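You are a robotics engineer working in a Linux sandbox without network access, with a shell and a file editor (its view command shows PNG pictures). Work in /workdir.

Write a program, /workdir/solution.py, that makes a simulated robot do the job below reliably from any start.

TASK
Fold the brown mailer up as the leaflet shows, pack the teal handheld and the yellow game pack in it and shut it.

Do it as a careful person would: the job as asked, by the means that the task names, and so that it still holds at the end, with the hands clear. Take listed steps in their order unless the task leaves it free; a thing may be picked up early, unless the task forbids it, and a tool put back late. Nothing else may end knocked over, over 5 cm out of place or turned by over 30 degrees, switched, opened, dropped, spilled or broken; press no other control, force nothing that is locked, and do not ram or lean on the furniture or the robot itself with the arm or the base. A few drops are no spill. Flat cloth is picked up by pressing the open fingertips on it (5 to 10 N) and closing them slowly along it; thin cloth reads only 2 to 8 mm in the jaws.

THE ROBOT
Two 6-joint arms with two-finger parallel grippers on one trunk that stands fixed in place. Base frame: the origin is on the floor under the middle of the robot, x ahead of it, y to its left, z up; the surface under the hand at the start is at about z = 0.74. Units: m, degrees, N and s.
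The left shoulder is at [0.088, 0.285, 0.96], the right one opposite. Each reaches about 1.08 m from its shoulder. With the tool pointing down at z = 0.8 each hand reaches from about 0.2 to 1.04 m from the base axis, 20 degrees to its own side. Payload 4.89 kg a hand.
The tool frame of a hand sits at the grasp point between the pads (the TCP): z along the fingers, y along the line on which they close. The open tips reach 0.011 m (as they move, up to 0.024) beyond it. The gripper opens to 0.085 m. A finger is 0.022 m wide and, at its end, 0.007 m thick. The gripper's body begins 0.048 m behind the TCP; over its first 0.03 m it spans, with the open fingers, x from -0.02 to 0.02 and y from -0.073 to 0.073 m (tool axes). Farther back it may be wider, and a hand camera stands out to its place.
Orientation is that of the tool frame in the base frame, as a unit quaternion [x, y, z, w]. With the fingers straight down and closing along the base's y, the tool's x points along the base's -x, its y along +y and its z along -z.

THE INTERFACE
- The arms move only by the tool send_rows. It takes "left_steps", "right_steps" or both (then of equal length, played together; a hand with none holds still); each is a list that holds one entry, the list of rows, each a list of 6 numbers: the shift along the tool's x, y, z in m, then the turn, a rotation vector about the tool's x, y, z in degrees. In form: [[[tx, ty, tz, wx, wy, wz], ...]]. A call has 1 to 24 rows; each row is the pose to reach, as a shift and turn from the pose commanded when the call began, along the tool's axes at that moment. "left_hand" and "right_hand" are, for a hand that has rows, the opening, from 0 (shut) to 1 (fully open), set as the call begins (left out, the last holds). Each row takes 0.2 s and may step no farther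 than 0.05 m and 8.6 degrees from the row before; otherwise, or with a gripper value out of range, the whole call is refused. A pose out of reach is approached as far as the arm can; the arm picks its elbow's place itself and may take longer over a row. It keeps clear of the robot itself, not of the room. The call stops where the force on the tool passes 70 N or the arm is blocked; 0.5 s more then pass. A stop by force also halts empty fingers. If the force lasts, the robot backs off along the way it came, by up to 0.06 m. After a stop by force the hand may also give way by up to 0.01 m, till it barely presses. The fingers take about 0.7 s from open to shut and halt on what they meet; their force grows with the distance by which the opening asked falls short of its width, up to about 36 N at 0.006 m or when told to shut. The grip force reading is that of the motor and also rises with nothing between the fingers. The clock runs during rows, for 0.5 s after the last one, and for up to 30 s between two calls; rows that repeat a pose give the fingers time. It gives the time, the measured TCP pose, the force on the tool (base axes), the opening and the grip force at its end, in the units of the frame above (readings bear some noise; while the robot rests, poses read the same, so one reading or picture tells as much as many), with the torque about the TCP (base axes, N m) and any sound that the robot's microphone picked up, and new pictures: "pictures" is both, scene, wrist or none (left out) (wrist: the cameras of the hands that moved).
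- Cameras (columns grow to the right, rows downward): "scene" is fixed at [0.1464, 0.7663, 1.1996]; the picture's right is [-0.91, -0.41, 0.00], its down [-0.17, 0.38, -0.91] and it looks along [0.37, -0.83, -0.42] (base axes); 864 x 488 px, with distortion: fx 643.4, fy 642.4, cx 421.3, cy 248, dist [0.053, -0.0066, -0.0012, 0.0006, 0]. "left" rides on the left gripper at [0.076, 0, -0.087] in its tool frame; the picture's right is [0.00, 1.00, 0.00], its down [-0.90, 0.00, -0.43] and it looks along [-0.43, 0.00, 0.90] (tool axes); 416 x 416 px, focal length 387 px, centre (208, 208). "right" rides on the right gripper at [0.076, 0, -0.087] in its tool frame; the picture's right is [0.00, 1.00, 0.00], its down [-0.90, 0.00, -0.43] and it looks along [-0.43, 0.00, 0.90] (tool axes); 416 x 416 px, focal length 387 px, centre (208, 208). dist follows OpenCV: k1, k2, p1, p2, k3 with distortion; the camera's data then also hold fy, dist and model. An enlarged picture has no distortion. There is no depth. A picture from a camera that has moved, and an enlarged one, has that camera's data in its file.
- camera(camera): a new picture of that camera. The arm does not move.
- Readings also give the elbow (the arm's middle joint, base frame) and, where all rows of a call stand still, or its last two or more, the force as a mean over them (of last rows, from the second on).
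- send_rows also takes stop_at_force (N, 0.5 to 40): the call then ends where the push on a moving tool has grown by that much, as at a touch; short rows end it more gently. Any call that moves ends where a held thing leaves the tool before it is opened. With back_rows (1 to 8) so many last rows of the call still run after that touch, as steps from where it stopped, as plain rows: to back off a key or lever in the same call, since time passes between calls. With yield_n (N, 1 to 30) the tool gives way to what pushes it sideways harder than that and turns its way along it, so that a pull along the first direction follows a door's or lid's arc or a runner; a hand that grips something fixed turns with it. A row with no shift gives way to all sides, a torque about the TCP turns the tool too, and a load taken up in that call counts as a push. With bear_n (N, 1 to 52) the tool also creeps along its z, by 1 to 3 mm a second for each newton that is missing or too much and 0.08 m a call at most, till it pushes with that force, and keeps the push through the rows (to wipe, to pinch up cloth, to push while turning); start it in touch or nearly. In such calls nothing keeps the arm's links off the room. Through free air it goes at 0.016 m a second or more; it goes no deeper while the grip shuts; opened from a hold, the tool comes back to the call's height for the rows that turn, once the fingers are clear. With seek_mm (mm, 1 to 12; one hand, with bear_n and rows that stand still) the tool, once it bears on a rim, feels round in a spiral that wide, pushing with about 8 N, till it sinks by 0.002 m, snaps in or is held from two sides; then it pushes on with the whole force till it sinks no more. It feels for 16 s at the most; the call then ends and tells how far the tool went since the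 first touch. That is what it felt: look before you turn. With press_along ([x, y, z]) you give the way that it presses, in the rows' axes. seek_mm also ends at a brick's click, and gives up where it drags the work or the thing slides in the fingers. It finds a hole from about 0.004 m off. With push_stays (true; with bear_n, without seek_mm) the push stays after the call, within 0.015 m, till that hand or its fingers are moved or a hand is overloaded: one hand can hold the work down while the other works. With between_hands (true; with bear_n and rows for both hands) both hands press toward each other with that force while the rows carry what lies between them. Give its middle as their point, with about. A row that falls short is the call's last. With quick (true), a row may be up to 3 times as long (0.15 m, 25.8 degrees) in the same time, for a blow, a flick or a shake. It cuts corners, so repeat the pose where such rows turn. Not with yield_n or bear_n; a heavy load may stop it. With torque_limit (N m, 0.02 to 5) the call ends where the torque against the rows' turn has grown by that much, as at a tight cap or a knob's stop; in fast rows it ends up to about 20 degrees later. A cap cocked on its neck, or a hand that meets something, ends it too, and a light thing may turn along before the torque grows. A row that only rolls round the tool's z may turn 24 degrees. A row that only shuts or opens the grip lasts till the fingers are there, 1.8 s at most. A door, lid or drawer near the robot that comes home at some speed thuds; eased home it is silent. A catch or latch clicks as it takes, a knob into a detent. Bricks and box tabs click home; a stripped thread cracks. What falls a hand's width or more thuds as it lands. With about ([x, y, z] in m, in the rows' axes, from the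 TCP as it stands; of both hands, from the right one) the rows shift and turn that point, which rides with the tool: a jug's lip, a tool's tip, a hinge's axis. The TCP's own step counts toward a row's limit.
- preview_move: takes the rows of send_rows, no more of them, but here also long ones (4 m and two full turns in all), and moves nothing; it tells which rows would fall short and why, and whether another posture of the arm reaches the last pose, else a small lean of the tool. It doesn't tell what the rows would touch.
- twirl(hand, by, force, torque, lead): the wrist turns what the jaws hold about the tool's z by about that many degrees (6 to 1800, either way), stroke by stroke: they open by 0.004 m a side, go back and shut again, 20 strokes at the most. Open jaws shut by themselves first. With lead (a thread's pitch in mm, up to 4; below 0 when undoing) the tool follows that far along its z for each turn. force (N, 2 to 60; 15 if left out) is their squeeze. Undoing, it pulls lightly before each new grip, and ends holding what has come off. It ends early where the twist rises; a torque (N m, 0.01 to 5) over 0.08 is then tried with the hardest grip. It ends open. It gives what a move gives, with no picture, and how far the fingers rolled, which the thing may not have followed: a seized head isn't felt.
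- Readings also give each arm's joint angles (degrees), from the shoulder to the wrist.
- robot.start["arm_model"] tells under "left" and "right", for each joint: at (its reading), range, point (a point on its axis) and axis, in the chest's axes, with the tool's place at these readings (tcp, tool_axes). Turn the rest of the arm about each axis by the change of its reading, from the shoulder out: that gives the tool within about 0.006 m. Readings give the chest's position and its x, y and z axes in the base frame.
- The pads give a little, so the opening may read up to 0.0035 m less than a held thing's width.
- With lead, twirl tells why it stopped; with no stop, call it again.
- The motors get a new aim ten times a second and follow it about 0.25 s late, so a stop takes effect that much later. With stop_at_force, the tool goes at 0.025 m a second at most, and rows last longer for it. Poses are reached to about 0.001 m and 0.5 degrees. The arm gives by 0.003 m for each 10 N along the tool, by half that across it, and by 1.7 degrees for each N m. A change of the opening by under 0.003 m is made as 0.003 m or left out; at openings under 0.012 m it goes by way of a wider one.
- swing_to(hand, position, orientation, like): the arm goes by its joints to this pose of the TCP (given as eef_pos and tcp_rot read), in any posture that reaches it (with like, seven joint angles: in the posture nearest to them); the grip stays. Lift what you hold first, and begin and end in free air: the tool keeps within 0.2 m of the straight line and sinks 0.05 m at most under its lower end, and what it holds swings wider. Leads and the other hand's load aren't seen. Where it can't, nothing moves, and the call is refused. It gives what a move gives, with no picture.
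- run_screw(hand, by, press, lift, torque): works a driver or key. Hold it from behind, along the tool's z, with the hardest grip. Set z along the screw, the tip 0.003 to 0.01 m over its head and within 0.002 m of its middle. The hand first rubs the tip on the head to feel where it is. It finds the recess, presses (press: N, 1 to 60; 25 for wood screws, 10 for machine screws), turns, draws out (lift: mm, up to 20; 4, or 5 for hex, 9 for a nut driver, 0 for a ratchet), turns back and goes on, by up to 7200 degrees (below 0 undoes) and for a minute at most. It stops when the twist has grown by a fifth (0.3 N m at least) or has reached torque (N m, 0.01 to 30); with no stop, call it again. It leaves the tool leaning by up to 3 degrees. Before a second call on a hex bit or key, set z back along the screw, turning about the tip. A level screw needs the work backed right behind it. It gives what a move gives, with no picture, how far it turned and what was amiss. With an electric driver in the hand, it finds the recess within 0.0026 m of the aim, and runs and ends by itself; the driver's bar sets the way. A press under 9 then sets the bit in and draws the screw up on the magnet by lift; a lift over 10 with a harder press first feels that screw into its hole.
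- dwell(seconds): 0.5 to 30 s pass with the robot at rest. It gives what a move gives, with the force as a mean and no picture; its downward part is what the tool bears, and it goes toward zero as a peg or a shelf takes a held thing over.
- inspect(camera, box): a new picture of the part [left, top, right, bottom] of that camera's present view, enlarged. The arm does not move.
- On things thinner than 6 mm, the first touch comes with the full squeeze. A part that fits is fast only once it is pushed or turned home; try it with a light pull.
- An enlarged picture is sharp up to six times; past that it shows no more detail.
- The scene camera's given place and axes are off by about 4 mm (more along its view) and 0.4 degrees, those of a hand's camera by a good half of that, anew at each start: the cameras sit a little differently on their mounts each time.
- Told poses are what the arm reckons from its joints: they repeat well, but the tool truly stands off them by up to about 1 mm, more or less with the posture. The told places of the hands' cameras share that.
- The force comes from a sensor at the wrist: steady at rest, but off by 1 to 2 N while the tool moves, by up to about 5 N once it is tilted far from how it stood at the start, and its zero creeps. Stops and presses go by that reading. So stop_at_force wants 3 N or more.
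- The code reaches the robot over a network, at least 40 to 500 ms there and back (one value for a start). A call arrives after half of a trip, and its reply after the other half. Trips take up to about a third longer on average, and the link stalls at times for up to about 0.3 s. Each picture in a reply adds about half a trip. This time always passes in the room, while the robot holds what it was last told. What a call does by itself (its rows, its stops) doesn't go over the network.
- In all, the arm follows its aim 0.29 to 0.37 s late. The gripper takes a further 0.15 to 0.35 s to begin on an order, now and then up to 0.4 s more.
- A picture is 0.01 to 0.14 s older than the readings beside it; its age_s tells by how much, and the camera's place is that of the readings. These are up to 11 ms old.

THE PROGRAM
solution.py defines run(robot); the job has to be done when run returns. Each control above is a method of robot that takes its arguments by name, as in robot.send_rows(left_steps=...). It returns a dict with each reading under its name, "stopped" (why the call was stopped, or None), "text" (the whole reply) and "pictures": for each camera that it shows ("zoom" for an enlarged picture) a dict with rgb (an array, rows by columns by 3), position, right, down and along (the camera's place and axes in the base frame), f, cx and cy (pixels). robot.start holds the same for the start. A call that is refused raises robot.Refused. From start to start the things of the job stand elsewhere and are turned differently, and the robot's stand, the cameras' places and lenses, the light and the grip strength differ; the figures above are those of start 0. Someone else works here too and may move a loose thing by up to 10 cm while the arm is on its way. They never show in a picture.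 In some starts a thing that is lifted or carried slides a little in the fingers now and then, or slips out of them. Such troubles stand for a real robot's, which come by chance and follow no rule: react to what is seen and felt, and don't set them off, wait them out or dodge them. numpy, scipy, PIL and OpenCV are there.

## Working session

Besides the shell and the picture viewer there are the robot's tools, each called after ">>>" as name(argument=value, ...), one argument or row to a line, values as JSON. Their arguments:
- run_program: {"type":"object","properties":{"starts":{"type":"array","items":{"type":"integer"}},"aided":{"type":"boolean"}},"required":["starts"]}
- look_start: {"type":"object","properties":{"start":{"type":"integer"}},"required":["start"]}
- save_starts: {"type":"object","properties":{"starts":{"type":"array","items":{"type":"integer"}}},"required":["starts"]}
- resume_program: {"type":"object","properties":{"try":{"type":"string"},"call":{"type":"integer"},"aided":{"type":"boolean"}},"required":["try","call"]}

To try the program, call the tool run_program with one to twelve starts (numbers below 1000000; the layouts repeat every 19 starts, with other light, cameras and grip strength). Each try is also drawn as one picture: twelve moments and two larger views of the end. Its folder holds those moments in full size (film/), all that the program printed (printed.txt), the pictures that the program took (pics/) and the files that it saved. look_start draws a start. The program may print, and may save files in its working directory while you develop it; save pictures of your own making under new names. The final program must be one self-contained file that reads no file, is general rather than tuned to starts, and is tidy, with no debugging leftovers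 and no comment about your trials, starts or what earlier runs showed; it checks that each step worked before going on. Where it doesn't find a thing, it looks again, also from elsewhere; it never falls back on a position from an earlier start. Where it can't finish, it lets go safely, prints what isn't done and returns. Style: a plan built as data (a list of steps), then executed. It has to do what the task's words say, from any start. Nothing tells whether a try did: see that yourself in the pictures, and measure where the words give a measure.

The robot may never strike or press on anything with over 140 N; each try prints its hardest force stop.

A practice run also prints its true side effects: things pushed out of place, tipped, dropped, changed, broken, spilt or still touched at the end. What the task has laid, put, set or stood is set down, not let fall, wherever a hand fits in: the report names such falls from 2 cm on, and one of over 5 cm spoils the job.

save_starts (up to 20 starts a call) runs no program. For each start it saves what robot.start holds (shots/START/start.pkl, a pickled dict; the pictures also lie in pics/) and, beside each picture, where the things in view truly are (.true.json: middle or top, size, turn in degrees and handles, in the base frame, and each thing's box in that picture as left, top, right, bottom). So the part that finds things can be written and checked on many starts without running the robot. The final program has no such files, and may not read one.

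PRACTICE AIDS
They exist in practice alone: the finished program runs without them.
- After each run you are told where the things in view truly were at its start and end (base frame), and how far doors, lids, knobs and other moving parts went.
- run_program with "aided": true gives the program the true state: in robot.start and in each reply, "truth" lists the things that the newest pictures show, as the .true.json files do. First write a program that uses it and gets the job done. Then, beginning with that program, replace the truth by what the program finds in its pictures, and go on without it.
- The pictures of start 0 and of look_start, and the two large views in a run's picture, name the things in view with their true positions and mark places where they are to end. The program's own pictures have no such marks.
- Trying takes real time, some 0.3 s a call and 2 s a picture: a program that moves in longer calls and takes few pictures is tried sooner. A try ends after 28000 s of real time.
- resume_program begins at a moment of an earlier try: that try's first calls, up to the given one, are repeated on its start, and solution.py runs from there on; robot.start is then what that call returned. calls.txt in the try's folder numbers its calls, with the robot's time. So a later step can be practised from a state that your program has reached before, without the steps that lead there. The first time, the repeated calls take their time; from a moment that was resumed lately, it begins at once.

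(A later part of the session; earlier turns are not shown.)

View /workdir/tmp/v.png

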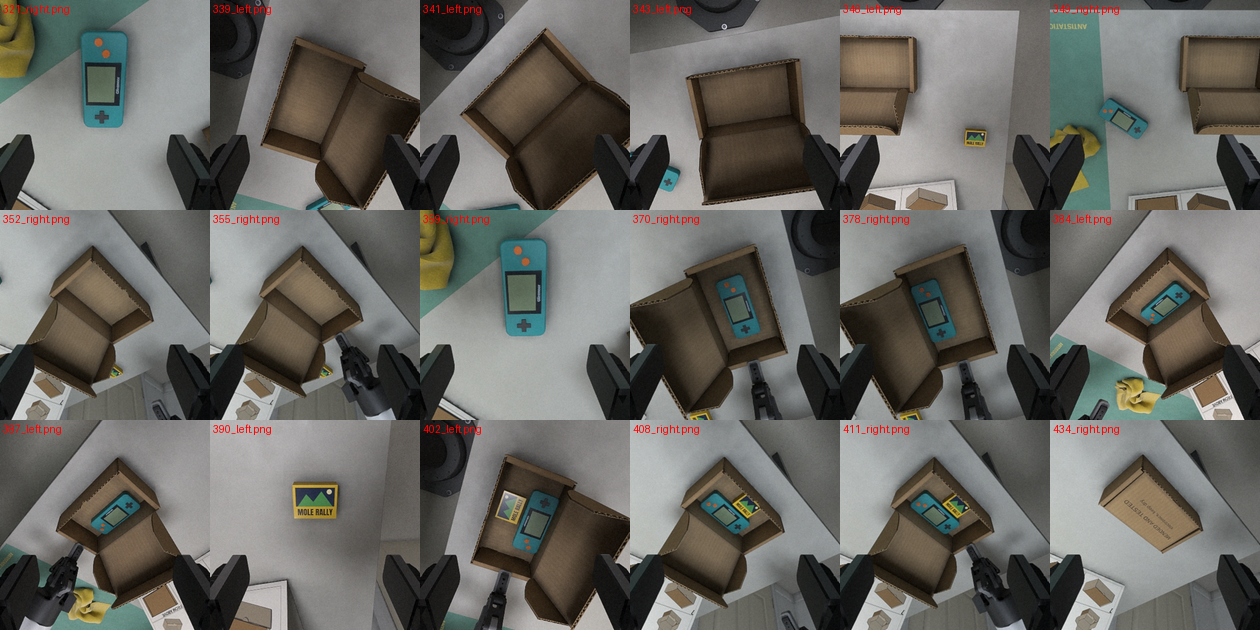

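>>> run_program(
  starts=[2011,3457,4820,5193,6608,7342,8875,9126,10459,11730,12984,13317],
)

```text
start 2011: the program ran to its end; ended at 104 s after 54 calls; force stops 0; side effects: none; picture: runs/073_start2011/film.png
truly, at the start (base frame, m): brown mailer middle [0.39, 0.013, 0.741], turned -111.0 degrees; teal handheld middle [0.642, -0.224, 0.749], turned -103.0 degrees; brown mailer inside top [0.393, 0.012, 0.743], turned -111.0 degrees; yellow game pack middle [0.634, 0.092, 0.748], turned 155.0 degrees; brown mailer left inner wall middle [0.46, 0.191, 0.741], turned to 0.0 degrees (shut 90.0, open 0.0); brown mailer right lid wing middle [0.51, -0.148, 0.741], turned to 0.0 degrees (shut 90.0, open 0.0); brown mailer left back ear middle [0.512, 0.092, 0.741], turned to 0.0 degrees (shut 90.0, open 0.0); brown mailer left wall top middle [0.448, 0.161, 0.741], turned to 0.0 degrees (shut 90.0, open 0.0); brown mailer left lid wing middle [0.588, 0.049, 0.741], turned to 0.0 degrees (shut 90.0, open 0.0); brown mailer left outer wall middle [0.436, 0.13, 0.741], turned to -0.0 degrees (shut 90.0, open 0.0); yellow cloth middle [0.59, -0.464, 0.756], its own corners [[0.565, -0.395, 0.741], [0.514, -0.478, 0.741], [0.644, -0.583, 0.741], [0.684, -0.405, 0.741]], 34% lying open; brown mailer tuck flap middle [0.623, -0.079, 0.741], turned to -0.0 degrees (shut 90.0, open 0.0); brown mailer right back ear middle [0.426, -0.127, 0.741], turned to 0.0 degrees (shut 90.0, open 0.0); brown mailer lid middle [0.548, -0.049, 0.741], turned to -0.0 degrees (shut 90.0, open 0.0); brown mailer left front ear middle [0.354, 0.154, 0.741], turned to -0.0 degrees (shut 90.0, open 0.0); brown mailer back wall middle [0.47, -0.018, 0.741], turned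 to -0.0 degrees (shut 90.0, open 0.0)
truly, at the end (base frame, m): brown mailer middle [0.39, 0.013, 0.741], turned -111.0 degrees; teal handheld middle [0.642, -0.224, 0.749], turned -103.0 degrees; brown mailer inside top [0.393, 0.012, 0.743], turned -111.0 degrees; yellow game pack middle [0.634, 0.092, 0.748], turned 155.0 degrees; brown mailer right front ear middle [0.268, -0.065, 0.741], turned to -0.0 degrees (shut 90.0, open 0.0); brown mailer right wall top middle [0.332, -0.134, 0.741], turned to 0.0 degrees (shut 90.0, open 0.0); brown mailer right inner wall middle [0.32, -0.164, 0.741], turned to 0.0 degrees (shut 90.0, open 0.0); brown mailer right outer wall middle [0.344, -0.103, 0.741], turned to -0.0 degrees (shut 90.0, open 0.0); brown mailer front wall middle [0.31, 0.045, 0.741], turned to 0.0 degrees (shut 90.0, open 0.0); brown mailer left front ear middle [0.354, 0.154, 0.741], turned to -0.0 degrees (shut 90.0, open 0.0); brown mailer right back ear middle [0.426, -0.127, 0.741], turned to 0.0 degrees (shut 90.0, open 0.0); brown mailer left outer wall middle [0.436, 0.13, 0.741], turned to -0.0 degrees (shut 90.0, open 0.0); brown mailer left wall top middle [0.448, 0.161, 0.741], turned to 0.0 degrees (shut 90.0, open 0.0); brown mailer left inner wall middle [0.46, 0.191, 0.741], turned to 0.0 degrees (shut 90.0, open 0.0); brown mailer back wall middle [0.47, -0.018, 0.741], turned to -0.0 degrees (shut 90.0, open 0.0); brown mailer left back ear middle [0.512, 0.092, 0.741], turned to 0.0 degrees (shut 90.0, open 0.0)
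truly, parts that move: brown mailer left inner wall turns from 90 (shut) to 0 (open) degrees: 0 at the start, 0 to 0 on the way, 0 at the end; brown mailer right lid wing turns from 90 (shut) to 0 (open) degrees: 0 at the start, 0 to 0 on the way, 0 at the end; brown mailer left back ear turns from 90 (shut) to 0 (open) degrees: 0 at the start, 0 to 0 on the way, 0 at the end; brown mailer left wall top turns from 90 (shut) to 0 (open) degrees: 0 at the start, 0 to 0 on the way, 0 at the end; brown mailer left lid wing turns from 90 (shut) to 0 (open) degrees: 0 at the start, 0 to 0 on the way, 0 at the end; brown mailer left outer wall turns from 90 (shut) to 0 (open) degrees: -0 at the start, -0 to -0 on the way, -0 at the end; brown mailer tuck flap turns from 90 (shut) to 0 (open) degrees: -0 at the start, -0 to -0 on the way, -0 at the end; brown mailer right back ear turns from 90 (shut) to 0 (open) degrees: 0 at the start, 0 to 0 on the way, 0 at the end
Trying to find the blank and the things to pack: the blank can't be made out
Trying to find the blank and the things to pack: the pictures disagree on where the blank lies
Trying to find the blank and the things to pack: the blank can't be made out
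Trying to find the blank and the things to pack: the blank can't be made out
Not done: find the blank and the things to pack; make room for the folding; lift the lid's edge; raise the back wall; bring the mailer square before the robot; lift the front wall; fold the back wall up; fold the front wall up; fold the right back ear in; fold the right front ear in; set the walls upright; lift the right side's edge; roll the right side wall in and lock it; fold the left back ear in; fold the left front ear in; lift the left side's edge; roll the left side wall in and lock it; fold the lid's left wing in; fold the lid's right wing in; fold the lid's flap; pack the handheld; slide the handheld to the back wall; pack the game pack; shut the lid

start 3457: the program ran to its end; ended at 851 s after 382 calls; force stops 1, the hardest at 70 N; side effects: none; picture: runs/073_start3457/film.png
truly, at the start (base frame, m): brown mailer middle [0.35, -0.087, 0.741], turned -87.0 degrees; teal handheld middle [0.605, -0.336, 0.749], turned -22.0 degrees; brown mailer inside top [0.354, -0.087, 0.743], turned -87.0 degrees; yellow game pack middle [0.676, 0.059, 0.748], turned 57.0 degrees; brown mailer left lid wing middle [0.515, 0.029, 0.741], turned to 0.0 degrees (shut 90.0, open 0.0); yellow cloth middle [0.59, -0.514, 0.756], its own corners [[0.565, -0.445, 0.741], [0.514, -0.528, 0.741], [0.644, -0.633, 0.741], [0.684, -0.455, 0.741]], 34% lying open; brown mailer left back ear middle [0.427, 0.035, 0.741], turned to 0.0 degrees (shut 90.0, open 0.0); brown mailer right lid wing middle [0.527, -0.183, 0.741], turned to 0.0 degrees (shut 90.0, open 0.0); brown mailer lid middle [0.52, -0.077, 0.741], turned to -0.0 degrees (shut 90.0, open 0.0); brown mailer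 tuck flap middle [0.601, -0.072, 0.741], turned to -0.0 degrees (shut 90.0, open 0.0); brown mailer right back ear middle [0.441, -0.199, 0.741], turned to 0.0 degrees (shut 90.0, open 0.0); brown mailer left inner wall middle [0.339, 0.103, 0.741], turned to 0.0 degrees (shut 90.0, open 0.0); brown mailer right inner wall middle [0.361, -0.278, 0.741], turned to 0.0 degrees (shut 90.0, open 0.0); brown mailer left wall top middle [0.34, 0.071, 0.741], turned to 0.0 degrees (shut 90.0, open 0.0); brown mailer left outer wall middle [0.342, 0.038, 0.741], turned to -0.0 degrees (shut 90.0, open 0.0); brown mailer right wall top middle [0.359, -0.245, 0.741], turned to 0.0 degrees (shut 90.0, open 0.0)
truly, at the end (base frame, m): brown mailer middle [0.419, -0.034, 0.741], turned -90.0 degrees; teal handheld middle [0.448, -0.033, 0.752], turned 90.0 degrees; brown mailer inside top [0.423, -0.034, 0.743], turned -90.0 degrees; yellow game pack middle [0.396, -0.019, 0.751], turned 89.0 degrees; brown mailer right wall top middle [0.419, -0.127, 0.8], turned to 92.2 degrees (shut 90.0, open 0.0); brown mailer left wall top middle [0.42, 0.058, 0.8], turned to 93.2 degrees (shut 90.0, open 0.0); brown mailer right front ear middle [0.387, -0.127, 0.77], turned to 89.5 degrees (shut 90.0, open 0.0); brown mailer right lid wing middle [0.42, -0.117, 0.777], turned to 95.1 degrees (shut 90.0, open 0.0); brown mailer left lid wing middle [0.42, 0.048, 0.777], turned to 95.4 degrees (shut 90.0, open 0.0); brown mailer lid middle [0.42, -0.034, 0.798], turned to 91.3 degrees (shut 90.0, open 0.0); brown mailer right outer wall middle [0.419, -0.13, 0.771], turned to 89.5 degrees (shut 90.0, open 0.0); brown mailer left outer wall middle [0.42, 0.062, 0.771], turned to 89.5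 degrees (shut 90.0, open 0.0); brown mailer right inner wall middle [0.419, -0.123, 0.771], turned to 87.1 degrees (shut 90.0, open 0.0); brown mailer left inner wall middle [0.42, 0.055, 0.771], turned to 86.1 degrees (shut 90.0, open 0.0); brown mailer front wall middle [0.363, -0.034, 0.771], turned to 89.3 degrees (shut 90.0, open 0.0); brown mailer tuck flap middle [0.366, -0.034, 0.77], turned to 88.2 degrees (shut 90.0, open 0.0)
truly, parts that move: brown mailer left lid wing turns from 90 (shut) to 0 (open) degrees: 0 at the start, 0 to 165.6 on the way, 95.4 at the end; brown mailer left back ear turns from 90 (shut) to 0 (open) degrees: 0 at the start, -57 to 156.8 on the way, 90.5 at the end; brown mailer right lid wing turns from 90 (shut) to 0 (open) degrees: 0 at the start, 0 to 166.7 on the way, 95.1 at the end; brown mailer lid turns from 90 (shut) to 0 (open) degrees: -0 at the start, -56.2 to 91.4 on the way, 91.3 at the end; brown mailer tuck flap turns from 90 (shut) to 0 (open) degrees: -0 at the start, -13.4 to 120 on the way, 88.2 at the end; brown mailer right back ear turns from 90 (shut) to 0 (open) degrees: 0 at the start, -57 to 149.2 on the way, 89.5 at the end; brown mailer left inner wall turns from 90 (shut) to 0 (open) degrees: 0 at the start, 0 to 139.4 on the way, 86.1 at the end; brown mailer right inner wall turns from 90 (shut) to 0 (open) degrees: 0 at the start, 0 to 131.3 on the way, 87.1 at the end
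Trying to roll the right side wall in and lock it: stopped in row 13 (right hand): the force on the tool passed its limit at 70 N (the readings are from after the stop); the commanded pose is now the measured one
The mailer is folded, packed and shut.

start 4820: the program ran to its end; ended at 749 s after 390 calls; force stops 0; side effects: none; picture: runs/073_start4820/film.png
truly, at the start (base frame, m): brown mailer middle [0.354, 0.04, 0.741], turned -101.0 degrees; teal handheld middle [0.58, -0.167, 0.749], turned -17.0 degrees; brown mailer inside top [0.358, 0.04, 0.743], turned -101.0 degrees; yellow game pack middle [0.541, 0.215, 0.748], turned 55.0 degrees; brown mailer right lid wing middle [0.502, -0.096, 0.741], turned to 0.0 degrees (shut 90.0, open 0.0); brown mailer left inner wall middle [0.39, 0.228, 0.741], turned to 0.0 degrees (shut 90.0, open 0.0); brown mailer left lid wing middle [0.543, 0.112, 0.741], turned to 0.0 degrees (shut 90.0, open 0.0); brown mailer left back ear middle [0.46, 0.14, 0.741], turned to 0.0 degrees (shut 90.0, open 0.0); brown mailer right back ear middle [0.415, -0.091, 0.741], turned to 0.0 degrees (shut 90.0, open 0.0); brown mailer left wall top middle [0.384, 0.196, 0.741], turned to 0.0 degrees (shut 90.0, open 0.0); brown mailer tuck flap middle [0.601, -0.007, 0.741], turned to -0.0 degrees (shut 90.0, open 0.0); brown mailer lid middle [0.522, 0.008, 0.741], turned to -0.0 degrees (shut 90.0, open 0.0); brown mailer left outer wall middle [0.378, 0.164, 0.741], turned to -0.0 degrees (shut 90.0, open 0.0); yellow cloth middle [0.59, -0.364, 0.756], its own corners [[0.565, -0.295, 0.741], [0.514, -0.378, 0.741], [0.644, -0.483, 0.741], [0.684, -0.305, 0.741]], 34% lying open; brown mailer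 back wall middle [0.439, 0.024, 0.741], turned to -0.0 degrees (shut 90.0, open 0.0); brown mailer right wall top middle [0.324, -0.115, 0.741], turned to 0.0 degrees (shut 90.0, open 0.0)
truly, at the end (base frame, m): brown mailer middle [0.42, 0.019, 0.741], turned -91.0 degrees; teal handheld middle [0.448, 0.018, 0.752], turned 89.0 degrees; brown mailer inside top [0.424, 0.019, 0.743], turned -91.0 degrees; yellow game pack middle [0.395, 0.033, 0.751], turned 89.0 degrees; brown mailer right wall top middle [0.418, -0.073, 0.801], turned to 88.0 degrees (shut 90.0, open 0.0); brown mailer left wall top middle [0.421, 0.112, 0.8], turned to 91.2 degrees (shut 90.0, open 0.0); brown mailer right front ear middle [0.386, -0.073, 0.77], turned to 89.5 degrees (shut 90.0, open 0.0); brown mailer right lid wing middle [0.419, -0.063, 0.777], turned to 96.4 degrees (shut 90.0, open 0.0); brown mailer left lid wing middle [0.421, 0.101, 0.777], turned to 96.0 degrees (shut 90.0, open 0.0); brown mailer lid middle [0.42, 0.019, 0.798], turned to 91.2 degrees (shut 90.0, open 0.0); brown mailer right outer wall middle [0.418, -0.077, 0.771], turned to 89.5 degrees (shut 90.0, open 0.0); brown mailer right inner wall middle [0.418, -0.07, 0.772], turned to 91.3 degrees (shut 90.0, open 0.0); brown mailer left outer wall middle [0.421, 0.115, 0.771], turned to 89.5 degrees (shut 90.0, open 0.0); brown mailer left inner wall middle [0.421, 0.108, 0.771], turned to 88.1 degrees (shut 90.0, open 0.0); brown mailer front wall middle [0.363, 0.02, 0.771], turned to 89.3 degrees (shut 90.0, open 0.0); brown mailer tuck flap middle [0.366, 0.02, 0.77], turned to 88.3 degrees (shut 90.0, open 0.0)
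truly, parts that move: brown mailer right lid wing turns from 90 (shut) to 0 (open) degrees: 0 at the start, 0 to 168.1 on the way, 96.4 at the end; brown mailer left inner wall turns from 90 (shut) to 0 (open) degrees: 0 at the start, 0 to 140 on the way, 88.1 at the end; brown mailer left lid wing turns from 90 (shut) to 0 (open) degrees: 0 at the start, 0 to 167.5 on the way, 96 at the end; brown mailer left back ear turns from 90 (shut) to 0 (open) degrees: 0 at the start, -48.4 to 159 on the way, 89.5 at the end; brown mailer right back ear turns from 90 (shut) to 0 (open) degrees: 0 at the start, -48.4 to 150.1 on the way, 89.5 at the end; brown mailer left wall top turns from 90 (shut) to 0 (open) degrees: 0 at the start, 0 to 94 on the way, 91.2 at the end; brown mailer tuck flap turns from 90 (shut) to 0 (open) degrees: -0 at the start, -12.8 to 121.6 on the way, 88.3 at the end; brown mailer lid turns from 90 (shut) to 0 (open) degrees: -0 at the start, -56.3 to 91.3 on the way, 91.2 at the end
The mailer is folded, packed and shut.

start 5193: the program ran to its end; ended at 807 s after 351 calls; force stops 0; side effects: none; picture: runs/073_start5193/film.png
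truly, at the start (base frame, m): brown mailer middle [0.384, 0.05, 0.741], turned -71.0 degrees; teal handheld middle [0.58, -0.196, 0.749], turned -48.0 degrees; brown mailer inside top [0.388, 0.051, 0.743], turned -71.0 degrees; yellow game pack middle [0.572, 0.311, 0.748], turned -104.0 degrees; brown mailer left lid wing middle [0.512, 0.206, 0.741], turned to 0.0 degrees (shut 90.0, open 0.0); brown mailer left back ear middle [0.427, 0.188, 0.741], turned to 0.0 degrees (shut 90.0, open 0.0); brown mailer lid middle [0.546, 0.105, 0.741], turned to -0.0 degrees (shut 90.0, open 0.0); brown mailer tuck flap middle [0.622, 0.131, 0.741], turned to -0.0 degrees (shut 90.0, open 0.0); brown mailer back wall middle [0.466, 0.078, 0.741], turned to -0.0 degrees (shut 90.0, open 0.0); brown mailer left outer wall middle [0.344, 0.169, 0.741], turned to -0.0 degrees (shut 90.0, open 0.0); brown mailer left wall top middle [0.333, 0.2, 0.741], turned to 0.0 degrees (shut 90.0, open 0.0); brown mailer left inner wall middle [0.323, 0.23, 0.741], turned to 0.0 degrees (shut 90.0, open 0.0); brown mailer right lid wing middle [0.581, 0.005, 0.741], turned to 0.0 degrees (shut 90.0, open 0.0); brown mailer right inner wall middle [0.446, -0.131, 0.741], turned to 0.0 degrees (shut 90.0, open 0.0); brown mailer right back ear middle [0.502, -0.034, 0.741], turned to 0.0 degrees (shut 90.0, open 0.0); brown mailer right wall top middle [0.435, -0.1, 0.741], turned to 0.0 degrees (shut 90.0, open 0.0)
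truly, at the end (base frame, m): brown mailer middle [0.419, 0.029, 0.741], turned -90.0 degrees; teal handheld middle [0.447, 0.029, 0.752], turned 90.0 degrees; brown mailer inside top [0.423, 0.029, 0.743], turned -90.0 degrees; yellow game pack middle [0.393, 0.044, 0.751], turned -91.0 degrees; brown mailer left wall top middle [0.419, 0.122, 0.8], turned to 92.5 degrees (shut 90.0, open 0.0); brown mailer right wall top middle [0.419, -0.063, 0.8], turned to 92.1 degrees (shut 90.0, open 0.0); brown mailer right front ear middle [0.387, -0.063, 0.77], turned to 89.5 degrees (shut 90.0, open 0.0); brown mailer left lid wing middle [0.419, 0.112, 0.777], turned to 95.5 degrees (shut 90.0, open 0.0); brown mailer right lid wing middle [0.419, -0.053, 0.777], turned to 96.1 degrees (shut 90.0, open 0.0); brown mailer lid middle [0.419, 0.029, 0.798], turned to 91.2 degrees (shut 90.0, open 0.0); brown mailer left outer wall middle [0.419, 0.125, 0.771], turned to 89.5 degrees (shut 90.0, open 0.0); brown mailer left inner wall middle [0.419, 0.118, 0.771], turned to 86.8 degrees (shut 90.0, open 0.0); brown mailer right outer wall middle [0.419, -0.067, 0.771], turned to 89.5 degrees (shut 90.0, open 0.0); brown mailer right inner wall middle [0.419, -0.06, 0.771], turned to 87.2 degrees (shut 90.0, open 0.0); brown mailer front wall middle [0.362, 0.029, 0.771], turned to 89.2 degrees (shut 90.0, open 0.0); brown mailer tuck flap middle [0.365, 0.029, 0.77], turned to 88.3 degrees (shut 90.0, open 0.0)
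truly, parts that move: brown mailer left lid wing turns from 90 (shut) to 0 (open) degrees: 0 at the start, 0 to 166.2 on the way, 95.5 at the end; brown mailer left back ear turns from 90 (shut) to 0 (open) degrees: 0 at the start, -57.8 to 155.8 on the way, 89.5 at the end; brown mailer lid turns from 90 (shut) to 0 (open) degrees: -0 at the start, -54.9 to 91.2 on the way, 91.2 at the end; brown mailer tuck flap turns from 90 (shut) to 0 (open) degrees: -0 at the start, -14.5 to 119.5 on the way, 88.3 at the end; brown mailer back wall turns from 90 (shut) to 0 (open) degrees: -0 at the start, -0 to 154.7 on the way, 91.2 at the end; brown mailer left outer wall turns from 90 (shut) to 0 (open) degrees: -0 at the start, -0.1 to 90.5 on the way, 89.5 at the end; brown mailer left wall top turns from 90 (shut) to 0 (open) degrees: 0 at the start, 0 to 94.7 on the way, 92.5 at the end; brown mailer left inner wall turns from 90 (shut) to 0 (open) degrees: 0 at the start, 0 to 139.7 on the way, 86.8 at the end
The mailer is folded, packed and shut.

start 6608: the program ran to its end; ended at 780 s after 372 calls; force stops 0; side effects: none; picture: runs/073_start6608/film.png
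truly, at the start (base frame, m): brown mailer middle [0.354, -0.089, 0.741], turned -82.0 degrees; teal handheld middle [0.531, -0.297, 0.749], turned 35.0 degrees; brown mailer inside top [0.358, -0.089, 0.743], turned -82.0 degrees; yellow game pack middle [0.556, 0.158, 0.748], turned 111.0 degrees; yellow cloth middle [0.54, -0.464, 0.756], its own corners [[0.515, -0.395, 0.741], [0.464, -0.478, 0.741], [0.594, -0.583, 0.741], [0.634, -0.405, 0.741]], 34% lying open; brown mailer left lid wing middle [0.51, 0.039, 0.741], turned to 0.0 degrees (shut 90.0, open 0.0); brown mailer tuck flap middle [0.603, -0.056, 0.741], turned to -0.0 degrees (shut 90.0, open 0.0); brown mailer left back ear middle [0.422, 0.038, 0.741], turned to 0.0 degrees (shut 90.0, open 0.0); brown mailer lid middle [0.523, -0.067, 0.741], turned to -0.0 degrees (shut 90.0, open 0.0); mailer leaflet middle [0.737, -0.139, 0.873], turned -92.0 degrees; brown mailer back wall middle [0.439, -0.078, 0.741], turned to -0.0 degrees (shut 90.0, open 0.0); brown mailer right inner wall middle [0.379, -0.278, 0.741], turned to 0.0 degrees (shut 90.0, open 0.0); brown mailer left outer wall middle [0.337, 0.035, 0.741], turned to -0.0 degrees (shut 90.0, open 0.0); brown mailer left wall top middle [0.333, 0.068, 0.741], turned to 0.0 degrees (shut 90.0, open 0.0); brown mailer left inner wall middle [0.329, 0.1, 0.741], turned to 0.0 degrees (shut 90.0, open 0.0); brown mailer right lid wing middle [0.538, -0.172, 0.741], turned to 0.0 degrees (shut 90.0, open 0.0)
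truly, at the end (base frame, m): brown mailer middle [0.416, -0.035, 0.741], turned -90.0 degrees; teal handheld middle [0.445, -0.038, 0.752], turned 90.0 degrees; brown mailer inside top [0.42, -0.035, 0.743], turned -90.0 degrees; yellow game pack middle [0.393, -0.021, 0.751], turned 90.0 degrees; brown mailer right wall top middle [0.417, -0.128, 0.8], turned to 92.0 degrees (shut 90.0, open 0.0); brown mailer left wall top middle [0.415, 0.058, 0.8], turned to 93.5 degrees (shut 90.0, open 0.0); brown mailer right front ear middle [0.385, -0.128, 0.77], turned to 89.5 degrees (shut 90.0, open 0.0); brown mailer right lid wing middle [0.417, -0.118, 0.777], turned to 94.8 degrees (shut 90.0, open 0.0); brown mailer left lid wing middle [0.416, 0.048, 0.777], turned to 94.4 degrees (shut 90.0, open 0.0); brown mailer lid middle [0.416, -0.035, 0.798], turned to 91.2 degrees (shut 90.0, open 0.0); brown mailer right outer wall middle [0.417, -0.131, 0.771], turned to 89.5 degrees (shut 90.0, open 0.0); brown mailer right inner wall middle [0.417, -0.124, 0.771], turned to 87.3 degrees (shut 90.0, open 0.0); brown mailer left outer wall middle [0.415, 0.061, 0.771], turned to 89.5 degrees (shut 90.0, open 0.0); brown mailer left inner wall middle [0.415, 0.054, 0.771], turned to 85.8 degrees (shut 90.0, open 0.0); brown mailer front wall middle [0.359, -0.035, 0.771], turned to 89.3 degrees (shut 90.0, open 0.0); brown mailer tuck flap middle [0.362, -0.035, 0.77], turned to 88.3 degrees (shut 90.0, open 0.0)
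truly, parts that move: brown mailer left lid wing turns from 90 (shut) to 0 (open) degrees: 0 at the start, 0 to 165 on the way, 94.4 at the end; brown mailer tuck flap turns from 90 (shut) to 0 (open) degrees: -0 at the start, -13.8 to 117.9 on the way, 88.3 at the end; brown mailer left back ear turns from 90 (shut) to 0 (open) degrees: 0 at the start, -52.9 to 158.8 on the way, 89.5 at the end; brown mailer lid turns from 90 (shut) to 0 (open) degrees: -0 at the start, -55.6 to 91.3 on the way, 91.2 at the end; brown mailer back wall turns from 90 (shut) to 0 (open) degrees: -0 at the start, -0 to 153.3 on the way, 91.2 at the end; brown mailer right inner wall turns from 90 (shut) to 0 (open) degrees: 0 at the start, 0 to 133.2 on the way, 87.3 at the end; brown mailer left outer wall turns from 90 (shut) to 0 (open) degrees: -0 at the start, -0.1 to 90.5 on the way, 89.5 at the end; brown mailer left wall top turns from 90 (shut) to 0 (open) degrees: 0 at the start, 0 to 94.7 on the way, 93.5 at the end
Trying to lift the lid's edge: something lies where the finger has to go
The mailer is folded, packed and shut.

start 7342: the program ran to its end; ended at 786 s after 389 calls; force stops 0; side effects: none; picture: runs/073_start7342/film.png
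truly, at the start (base frame, m): brown mailer middle [0.336, -0.041, 0.741], turned -54.0 degrees; teal handheld middle [0.535, -0.207, 0.749], turned -121.0 degrees; brown mailer inside top [0.339, -0.038, 0.743], turned -54.0 degrees; yellow game pack middle [0.552, 0.238, 0.748], turned 55.0 degrees; yellow cloth middle [0.54, -0.414, 0.756], its own corners [[0.515, -0.345, 0.741], [0.464, -0.428, 0.741], [0.594, -0.533, 0.741], [0.634, -0.355, 0.741]], 34% lying open; brown mailer right inner wall middle [0.449, -0.194, 0.741], turned to 0.0 degrees (shut 90.0, open 0.0); mailer leaflet middle [0.808, -0.04, 0.873], turned -105.0 degrees; brown mailer right wall top middle [0.43, -0.168, 0.741], turned to 0.0 degrees (shut 90.0, open 0.0); brown mailer right back ear middle [0.474, -0.085, 0.741], turned to 0.0 degrees (shut 90.0, open 0.0); brown mailer right outer wall middle [0.41, -0.142, 0.741], turned to -0.0 degrees (shut 90.0, open 0.0); brown mailer right lid wing middle [0.537, -0.025, 0.741], turned to 0.0 degrees (shut 90.0, open 0.0); brown mailer tuck flap middle [0.538, 0.108, 0.741], turned to -0.0 degrees (shut 90.0, open 0.0); brown mailer right front ear middle [0.337, -0.185, 0.741], turned to -0.0 degrees (shut 90.0, open 0.0); brown mailer back wall middle [0.405, 0.01, 0.741], turned to -0.0 degrees (shut 90.0, open 0.0); brown mailer lid middle [0.473, 0.06, 0.741], turned to -0.0 degrees (shut 90.0, open 0.0)
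truly, at the end (base frame, m): brown mailer middle [0.416, 0.006, 0.741], turned -90.0 degrees; teal handheld middle [0.445, 0.005, 0.752], turned -90.0 degrees; brown mailer inside top [0.42, 0.006, 0.743], turned -90.0 degrees; yellow game pack middle [0.391, 0.02, 0.751], turned 89.0 degrees; brown mailer right wall top middle [0.416, -0.087, 0.801], turned to 87.7 degrees (shut 90.0, open 0.0); brown mailer left wall top middle [0.417, 0.098, 0.8], turned to 91.9 degrees (shut 90.0, open 0.0); brown mailer right front ear middle [0.384, -0.087, 0.77], turned to 89.5 degrees (shut 90.0, open 0.0); brown mailer right lid wing middle [0.416, -0.077, 0.777], turned to 95.1 degrees (shut 90.0, open 0.0); brown mailer left lid wing middle [0.417, 0.088, 0.777], turned to 95.1 degrees (shut 90.0, open 0.0); brown mailer lid middle [0.417, 0.006, 0.798], turned to 91.3 degrees (shut 90.0, open 0.0); brown mailer right outer wall middle [0.416, -0.09, 0.771], turned to 89.5 degrees (shut 90.0, open 0.0); brown mailer right inner wall middle [0.416, -0.083, 0.772], turned to 91.6 degrees (shut 90.0, open 0.0); brown mailer left outer wall middle [0.417, 0.102, 0.771], turned to 89.5 degrees (shut 90.0, open 0.0); brown mailer left inner wall middle [0.417, 0.095, 0.771], turned to 87.4 degrees (shut 90.0, open 0.0); brown mailer front wall middle [0.359, 0.006, 0.771], turned to 89.3 degrees (shut 90.0, open 0.0); brown mailer tuck flap middle [0.362, 0.006, 0.77], turned to 88.3 degrees (shut 90.0, open 0.0)
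truly, parts that move: brown mailer right inner wall turns from 90 (shut) to 0 (open) degrees: 0 at the start, 0 to 130.2 on the way, 91.6 at the end; brown mailer right wall top turns from 90 (shut) to 0 (open) degrees: 0 at the start, -0.5 to 90.3 on the way, 87.7 at the end; brown mailer right back ear turns from 90 (shut) to 0 (open) degrees: 0 at the start, -55.1 to 149.3 on the way, 89.5 at the end; brown mailer right outer wall turns from 90 (shut) to 0 (open) degrees: -0 at the start, -0.1 to 90.4 on the way, 89.5 at the end; brown mailer right lid wing turns from 90 (shut) to 0 (open) degrees: 0 at the start, 0 to 165 on the way, 95.1 at the end; brown mailer tuck flap turns from 90 (shut) to 0 (open) degrees: -0 at the start, -13.8 to 116.5 on the way, 88.3 at the end; brown mailer right front ear turns from 90 (shut) to 0 (open) degrees: -0 at the start, -35.1 to 151.8 on the way, 89.5 at the end; brown mailer back wall turns from 90 (shut) to 0 (open) degrees: -0 at the start, -0 to 153.9 on the way, 91.1 at the end
Trying to pack the handheld: stopped in row 13 (right hand): the held thing left the tool; the commanded pose is now the measured one
The mailer is folded, packed and shut.

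start 8875: the program ran to its end; ended at 736 s after 379 calls; force stops 0; side effects: none; picture: runs/073_start8875/film.png
truly, at the start (base frame, m): brown mailer middle [0.509, -0.121, 0.741], turned 131.0 degrees; teal handheld middle [0.65, -0.34, 0.749], turned 50.0 degrees; brown mailer inside top [0.506, -0.123, 0.743], turned 131.0 degrees; yellow game pack middle [0.494, 0.152, 0.748], turned -14.0 degrees; brown mailer right front ear middle [0.496, 0.023, 0.741], turned to -0.0 degrees (shut 90.0, open 0.0); yellow cloth middle [0.64, -0.514, 0.756], its own corners [[0.615, -0.445, 0.741], [0.564, -0.528, 0.741], [0.694, -0.633, 0.741], [0.734, -0.455, 0.741]], 34% lying open; brown mailer front wall middle [0.573, -0.065, 0.741], turned to 0.0 degrees (shut 90.0, open 0.0); brown mailer left lid wing middle [0.449, -0.313, 0.741], turned to 0.0 degrees (shut 90.0, open 0.0); brown mailer right wall top middle [0.405, -0.001, 0.741], turned to 0.0 degrees (shut 90.0, open 0.0); brown mailer right inner wall middle [0.384, 0.023, 0.741], turned to 0.0 degrees (shut 90.0, open 0.0); brown mailer left back ear middle [0.522, -0.265, 0.741], turned to 0.0 degrees (shut 90.0, open 0.0); brown mailer right outer wall middle [0.426, -0.026, 0.741], turned to -0.0 degrees (shut 90.0, open 0.0); brown mailer left inner wall middle [0.634, -0.265, 0.741], turned to 0.0 degrees (shut 90.0, open 0.0); brown mailer left wall top middle [0.612, -0.24, 0.741], turned to 0.0 degrees (shut 90.0, open 0.0); brown mailer left outer wall middle [0.591, -0.216, 0.741], turned to -0.0 degrees (shut 90.0, open 0.0); brown mailer lid middle [0.38, -0.232, 0.741], turned to -0.0 degrees (shut 90.0, open 0.0)
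truly, at the end (base frame, m): brown mailer middle [0.489, -0.034, 0.741], turned -90.0 degrees; teal handheld middle [0.517, -0.035, 0.752], turned 90.0 degrees; brown mailer inside top [0.493, -0.034, 0.743], turned -90.0 degrees; yellow game pack middle [0.465, -0.02, 0.751], turned 90.0 degrees; brown mailer left wall top middle [0.489, 0.059, 0.8], turned to 93.1 degrees (shut 90.0, open 0.0); brown mailer right wall top middle [0.489, -0.127, 0.8], turned to 91.7 degrees (shut 90.0, open 0.0); brown mailer right front ear middle [0.457, -0.127, 0.77], turned to 89.5 degrees (shut 90.0, open 0.0); brown mailer left lid wing middle [0.489, 0.049, 0.777], turned to 95.2 degrees (shut 90.0, open 0.0); brown mailer right lid wing middle [0.489, -0.116, 0.777], turned to 96.4 degrees (shut 90.0, open 0.0); brown mailer lid middle [0.489, -0.034, 0.798], turned to 91.2 degrees (shut 90.0, open 0.0); brown mailer left outer wall middle [0.489, 0.062, 0.771], turned to 89.5 degrees (shut 90.0, open 0.0); brown mailer right outer wall middle [0.489, -0.13, 0.771], turned to 89.5 degrees (shut 90.0, open 0.0); brown mailer left inner wall middle [0.489, 0.055, 0.771], turned to 86.2 degrees (shut 90.0, open 0.0); brown mailer right inner wall middle [0.489, -0.123, 0.771], turned to 87.6 degrees (shut 90.0, open 0.0); brown mailer front wall middle [0.432, -0.034, 0.771], turned to 89.2 degrees (shut 90.0, open 0.0); brown mailer tuck flap middle [0.435, -0.034, 0.77], turned to 88.3 degrees (shut 90.0, open 0.0)
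truly, parts that move: brown mailer right front ear turns from 90 (shut) to 0 (open) degrees: -0 at the start, -44.2 to 150.8 on the way, 89.5 at the end; brown mailer front wall turns from 90 (shut) to 0 (open) degrees: 0 at the start, 0 to 150.8 on the way, 89.2 at the end; brown mailer left lid wing turns from 90 (shut) to 0 (open) degrees: 0 at the start, 0 to 166.8 on the way, 95.2 at the end; brown mailer right wall top turns from 90 (shut) to 0 (open) degrees: 0 at the start, -0.7 to 93.8 on the way, 91.7 at the end; brown mailer right inner wall turns from 90 (shut) to 0 (open) degrees: 0 at the start, 0 to 131.9 on the way, 87.6 at the end; brown mailer left back ear turns from 90 (shut) to 0 (open) degrees: 0 at the start, -44.7 to 159.9 on the way, 89.5 at the end; brown mailer right outer wall turns from 90 (shut) to 0 (open) degrees: -0 at the start, -0 to 90.4 on the way, 89.5 at the end; brown mailer left inner wall turns from 90 (shut) to 0 (open) degrees: 0 at the start, 0 to 140.1 on the way, 86.2 at the end
The mailer is folded, packed and shut.

start 9126: the program ran to its end; ended at 718 s after 350 calls; force stops 0; side effects: none; picture: runs/073_start9126/film.png
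truly, at the start (base frame, m): brown mailer middle [0.384, 0.05, 0.741], turned -71.0 degrees; teal handheld middle [0.58, -0.196, 0.749], turned -48.0 degrees; brown mailer inside top [0.388, 0.051, 0.743], turned -71.0 degrees; yellow game pack middle [0.572, 0.311, 0.748], turned -104.0 degrees; mailer leaflet middle [0.807, 0.114, 0.873], turned -82.0 degrees; brown mailer right inner wall middle [0.446, -0.131, 0.741], turned to 0.0 degrees (shut 90.0, open 0.0); brown mailer left lid wing middle [0.512, 0.206, 0.741], turned to 0.0 degrees (shut 90.0, open 0.0); brown mailer right wall top middle [0.435, -0.1, 0.741], turned to 0.0 degrees (shut 90.0, open 0.0); brown mailer tuck flap middle [0.622, 0.131, 0.741], turned to -0.0 degrees (shut 90.0, open 0.0); brown mailer right back ear middle [0.502, -0.034, 0.741], turned to 0.0 degrees (shut 90.0, open 0.0); brown mailer right outer wall middle [0.425, -0.069, 0.741], turned to -0.0 degrees (shut 90.0, open 0.0); yellow cloth middle [0.54, -0.364, 0.756], its own corners [[0.515, -0.295, 0.741], [0.464, -0.378, 0.741], [0.594, -0.483, 0.741], [0.634, -0.305, 0.741]], 34% lying open; brown mailer right lid wing middle [0.581, 0.005, 0.741], turned to 0.0 degrees (shut 90.0, open 0.0); brown mailer lid middle [0.546, 0.105, 0.741], turned to -0.0 degrees (shut 90.0, open 0.0); brown mailer right front ear middle [0.342, -0.088, 0.741], turned to -0.0 degrees (shut 90.0, open 0.0); brown mailer left back ear middle [0.427, 0.188, 0.741], turned to 0.0 degrees (shut 90.0, open 0.0)
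truly, at the end (base frame, m): brown mailer middle [0.42, 0.029, 0.741], turned -90.0 degrees; teal handheld middle [0.449, 0.032, 0.752], turned 90.0 degrees; brown mailer inside top [0.424, 0.029, 0.743], turned -90.0 degrees; yellow game pack middle [0.395, 0.045, 0.751], turned -91.0 degrees; brown mailer left wall top middle [0.42, 0.122, 0.801], turned to 90.0 degrees (shut 90.0, open 0.0); brown mailer right wall top middle [0.42, -0.063, 0.8], turned to 90.8 degrees (shut 90.0, open 0.0); brown mailer right front ear middle [0.388, -0.063, 0.77], turned to 89.5 degrees (shut 90.0, open 0.0); brown mailer left lid wing middle [0.421, 0.112, 0.777], turned to 96.0 degrees (shut 90.0, open 0.0); brown mailer right lid wing middle [0.42, -0.054, 0.777], turned to 94.5 degrees (shut 90.0, open 0.0); brown mailer lid middle [0.421, 0.029, 0.798], turned to 91.4 degrees (shut 90.0, open 0.0); brown mailer left outer wall middle [0.42, 0.125, 0.771], turned to 89.5 degrees (shut 90.0, open 0.0); brown mailer left inner wall middle [0.42, 0.118, 0.772], turned to 89.3 degrees (shut 90.0, open 0.0); brown mailer right outer wall middle [0.42, -0.067, 0.771], turned to 89.5 degrees (shut 90.0, open 0.0); brown mailer right inner wall middle [0.42, -0.06, 0.771], turned to 88.5 degrees (shut 90.0, open 0.0); brown mailer front wall middle [0.363, 0.029, 0.771], turned to 89.3 degrees (shut 90.0, open 0.0); brown mailer tuck flap middle [0.366, 0.029, 0.77], turned to 88.2 degrees (shut 90.0, open 0.0)
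truly, parts that move: brown mailer right inner wall turns from 90 (shut) to 0 (open) degrees: 0 at the start, 0 to 132.5 on the way, 88.5 at the end; brown mailer left lid wing turns from 90 (shut) to 0 (open) degrees: 0 at the start, 0 to 166.4 on the way, 96 at the end; brown mailer right wall top turns from 90 (shut) to 0 (open) degrees: 0 at the start, -0.5 to 93.3 on the way, 90.8 at the end; brown mailer tuck flap turns from 90 (shut) to 0 (open) degrees: -0 at the start, -13.2 to 117.7 on the way, 88.2 at the end; brown mailer right back ear turns from 90 (shut) to 0 (open) degrees: 0 at the start, -48.2 to 149.3 on the way, 89.5 at the end; brown mailer right outer wall turns from 90 (shut) to 0 (open) degrees: -0 at the start, -0.1 to 90.4 on the way, 89.5 at the end; brown mailer right lid wing turns from 90 (shut) to 0 (open) degrees: 0 at the start, 0 to 164.3 on the way, 94.5 at the end; brown mailer lid turns from 90 (shut) to 0 (open) degrees: -0 at the start, -56.1 to 91.4 on the way, 91.4 at the end
The mailer is folded, packed and shut.

start 10459: the program ran to its end; ended at 80 s after 55 calls; force stops 0; side effects: none; picture: runs/073_start10459/film.png
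truly, at the start (base frame, m): brown mailer middle [0.318, 0.065, 0.741], turned -70.0 degrees; teal handheld middle [0.526, -0.209, 0.749], turned -174.0 degrees; brown mailer inside top [0.322, 0.066, 0.743], turned -70.0 degrees; yellow game pack middle [0.491, 0.326, 0.748], turned 88.0 degrees; brown mailer right lid wing middle [0.515, 0.024, 0.741], turned to 0.0 degrees (shut 90.0, open 0.0); brown mailer right back ear middle [0.438, -0.016, 0.741], turned to 0.0 degrees (shut 90.0, open 0.0); brown mailer right inner wall middle [0.383, -0.114, 0.741], turned to 0.0 degrees (shut 90.0, open 0.0); brown mailer right wall top middle [0.372, -0.084, 0.741], turned to 0.0 degrees (shut 90.0, open 0.0); brown mailer right outer wall middle [0.361, -0.053, 0.741], turned to -0.0 degrees (shut 90.0, open 0.0); mailer leaflet middle [0.8, 0.05, 0.873], turned -98.0 degrees; yellow cloth middle [0.54, -0.364, 0.756], its own corners [[0.515, -0.295, 0.741], [0.464, -0.378, 0.741], [0.594, -0.483, 0.741], [0.634, -0.305, 0.741]], 34% lying open; brown mailer lid middle [0.478, 0.123, 0.741], turned to -0.0 degrees (shut 90.0, open 0.0); brown mailer tuck flap middle [0.554, 0.151, 0.741], turned to -0.0 degrees (shut 90.0, open 0.0); brown mailer back wall middle [0.399, 0.094, 0.741], turned to -0.0 degrees (shut 90.0, open 0.0); brown mailer right front ear middle [0.279, -0.075, 0.741], turned to -0.0 degrees (shut 90.0, open 0.0); brown mailer left lid wing middle [0.442, 0.223, 0.741], turned to 0.0 degrees (shut 90.0, open 0.0)
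truly, at the end (base frame, m): brown mailer middle [0.318, 0.065, 0.741], turned -70.0 degrees; teal handheld middle [0.526, -0.209, 0.749], turned -174.0 degrees; brown mailer inside top [0.322, 0.066, 0.743], turned -70.0 degrees; yellow game pack middle [0.491, 0.326, 0.748], turned 88.0 degrees; brown mailer left outer wall middle [0.275, 0.183, 0.741], turned to -0.0 degrees (shut 90.0, open 0.0); brown mailer right front ear middle [0.279, -0.075, 0.741], turned to -0.0 degrees (shut 90.0, open 0.0); brown mailer left wall top middle [0.264, 0.213, 0.741], turned to 0.0 degrees (shut 90.0, open 0.0); brown mailer left inner wall middle [0.252, 0.244, 0.741], turned to 0.0 degrees (shut 90.0, open 0.0); brown mailer left front ear middle [0.198, 0.146, 0.741], turned to -0.0 degrees (shut 90.0, open 0.0); brown mailer front wall middle [0.237, 0.035, 0.741], turned to 0.0 degrees (shut 90.0, open 0.0); brown mailer left back ear middle [0.357, 0.204, 0.741], turned to 0.0 degrees (shut 90.0, open 0.0); brown mailer right outer wall middle [0.361, -0.053, 0.741], turned to -0.0 degrees (shut 90.0, open 0.0); brown mailer right wall top middle [0.372, -0.084, 0.741], turned to 0.0 degrees (shut 90.0, open 0.0); brown mailer right inner wall middle [0.383, -0.114, 0.741], turned to 0.0 degrees (shut 90.0, open 0.0); brown mailer back wall middle [0.399, 0.094, 0.741], turned to -0.0 degrees (shut 90.0, open 0.0); brown mailer right back ear middle [0.438, -0.016, 0.741], turned to 0.0 degrees (shut 90.0, open 0.0)
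truly, parts that move: brown mailer right lid wing turns from 90 (shut) to 0 (open) degrees: 0 at the start, 0 to 0 on the way, 0 at the end; brown mailer right back ear turns from 90 (shut) to 0 (open) degrees: 0 at the start, 0 to 0 on the way, 0 at the end; brown mailer right inner wall turns from 90 (shut) to 0 (open) degrees: 0 at the start, 0 to 0 on the way, 0 at the end; brown mailer right wall top turns from 90 (shut) to 0 (open) degrees: 0 at the start, 0 to 0 on the way, 0 at the end; brown mailer right outer wall turns from 90 (shut) to 0 (open) degrees: -0 at the start, -0 to -0 on the way, -0 at the end; brown mailer lid turns from 90 (shut) to 0 (open) degrees: -0 at the start, -0 to -0 on the way, -0 at the end; brown mailer tuck flap turns from 90 (shut) to 0 (open) degrees: -0 at the start, -0 to -0 on the way, -0 at the end; brown mailer back wall turns from 90 (shut) to 0 (open) degrees: -0 at the start, -0 to -0 on the way, -0 at the end
Trying to find the blank and the things to pack: the pictures disagree on where the blank lies
Trying to find the blank and the things to pack: the pictures disagree on where the blank lies
Trying to find the blank and the things to pack: the pictures disagree on where the blank lies
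Trying to find the blank and the things to pack: the pictures disagree on where the blank lies
Not done: find the blank and the things to pack; make room for the folding; lift the lid's edge; raise the back wall; bring the mailer square before the robot; lift the front wall; fold the back wall up; fold the front wall up; fold the right back ear in; fold the right front ear in; set the walls upright; lift the right side's edge; roll the right side wall in and lock it; fold the left back ear in; fold the left front ear in; lift the left side's edge; roll the left side wall in and lock it; fold the lid's left wing in; fold the lid's right wing in; fold the lid's flap; pack the handheld; slide the handheld to the back wall; pack the game pack; shut the lid

start 11730: the program ran to its end; ended at 714 s after 351 calls; force stops 0; side effects: none; picture: runs/073_start11730/film.png
truly, at the start (base frame, m): brown mailer middle [0.386, 0.003, 0.741], turned -97.0 degrees; teal handheld middle [0.615, -0.2, 0.749], turned 21.0 degrees; brown mailer inside top [0.39, 0.002, 0.743], turned -97.0 degrees; yellow game pack middle [0.522, 0.257, 0.748], turned -34.0 degrees; mailer leaflet middle [0.846, -0.083, 0.873], turned -85.0 degrees; brown mailer right lid wing middle [0.543, -0.123, 0.741], turned to 0.0 degrees (shut 90.0, open 0.0); brown mailer left lid wing middle [0.568, 0.088, 0.741], turned to 0.0 degrees (shut 90.0, open 0.0); brown mailer tuck flap middle [0.635, -0.027, 0.741], turned to -0.0 degrees (shut 90.0, open 0.0); brown mailer left back ear middle [0.484, 0.109, 0.741], turned to 0.0 degrees (shut 90.0, open 0.0); brown mailer lid middle [0.555, -0.018, 0.741], turned to -0.0 degrees (shut 90.0, open 0.0); brown mailer right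 back ear middle [0.456, -0.124, 0.741], turned to 0.0 degrees (shut 90.0, open 0.0); yellow cloth middle [0.64, -0.414, 0.756], its own corners [[0.615, -0.345, 0.741], [0.564, -0.428, 0.741], [0.694, -0.533, 0.741], [0.734, -0.355, 0.741]], 34% lying open; brown mailer left inner wall middle [0.408, 0.192, 0.741], turned to 0.0 degrees (shut 90.0, open 0.0); brown mailer left wall top middle [0.405, 0.16, 0.741], turned to 0.0 degrees (shut 90.0, open 0.0); brown mailer back wall middle [0.471, -0.008, 0.741], turned to -0.0 degrees (shut 90.0, open 0.0); brown mailer left outer wall middle [0.401, 0.127, 0.741], turned to -0.0 degrees (shut 90.0, open 0.0)
truly, at the end (base frame, m): brown mailer middle [0.419, -0.001, 0.741], turned -90.0 degrees; teal handheld middle [0.447, 0.0, 0.752], turned 90.0 degrees; brown mailer inside top [0.423, -0.001, 0.743], turned -90.0 degrees; yellow game pack middle [0.396, 0.013, 0.751], turned -90.0 degrees; brown mailer right wall top middle [0.419, -0.094, 0.801], turned to 89.8 degrees (shut 90.0, open 0.0); brown mailer left wall top middle [0.419, 0.092, 0.801], turned to 89.0 degrees (shut 90.0, open 0.0); brown mailer right front ear middle [0.387, -0.094, 0.77], turned to 89.5 degrees (shut 90.0, open 0.0); brown mailer right lid wing middle [0.419, -0.084, 0.777], turned to 95.3 degrees (shut 90.0, open 0.0); brown mailer left lid wing middle [0.419, 0.082, 0.777], turned to 95.1 degrees (shut 90.0, open 0.0); brown mailer lid middle [0.419, -0.001, 0.798], turned to 91.4 degrees (shut 90.0, open 0.0); brown mailer right outer wall middle [0.419, -0.097, 0.771], turned to 89.5 degrees (shut 90.0, open 0.0); brown mailer right inner wall middle [0.419, -0.09, 0.772], turned to 89.5 degrees (shut 90.0, open 0.0); brown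 mailer left outer wall middle [0.419, 0.095, 0.771], turned to 89.5 degrees (shut 90.0, open 0.0); brown mailer left inner wall middle [0.419, 0.088, 0.772], turned to 90.3 degrees (shut 90.0, open 0.0); brown mailer front wall middle [0.362, -0.001, 0.771], turned to 89.4 degrees (shut 90.0, open 0.0); brown mailer tuck flap middle [0.365, -0.001, 0.77], turned to 88.2 degrees (shut 90.0, open 0.0)
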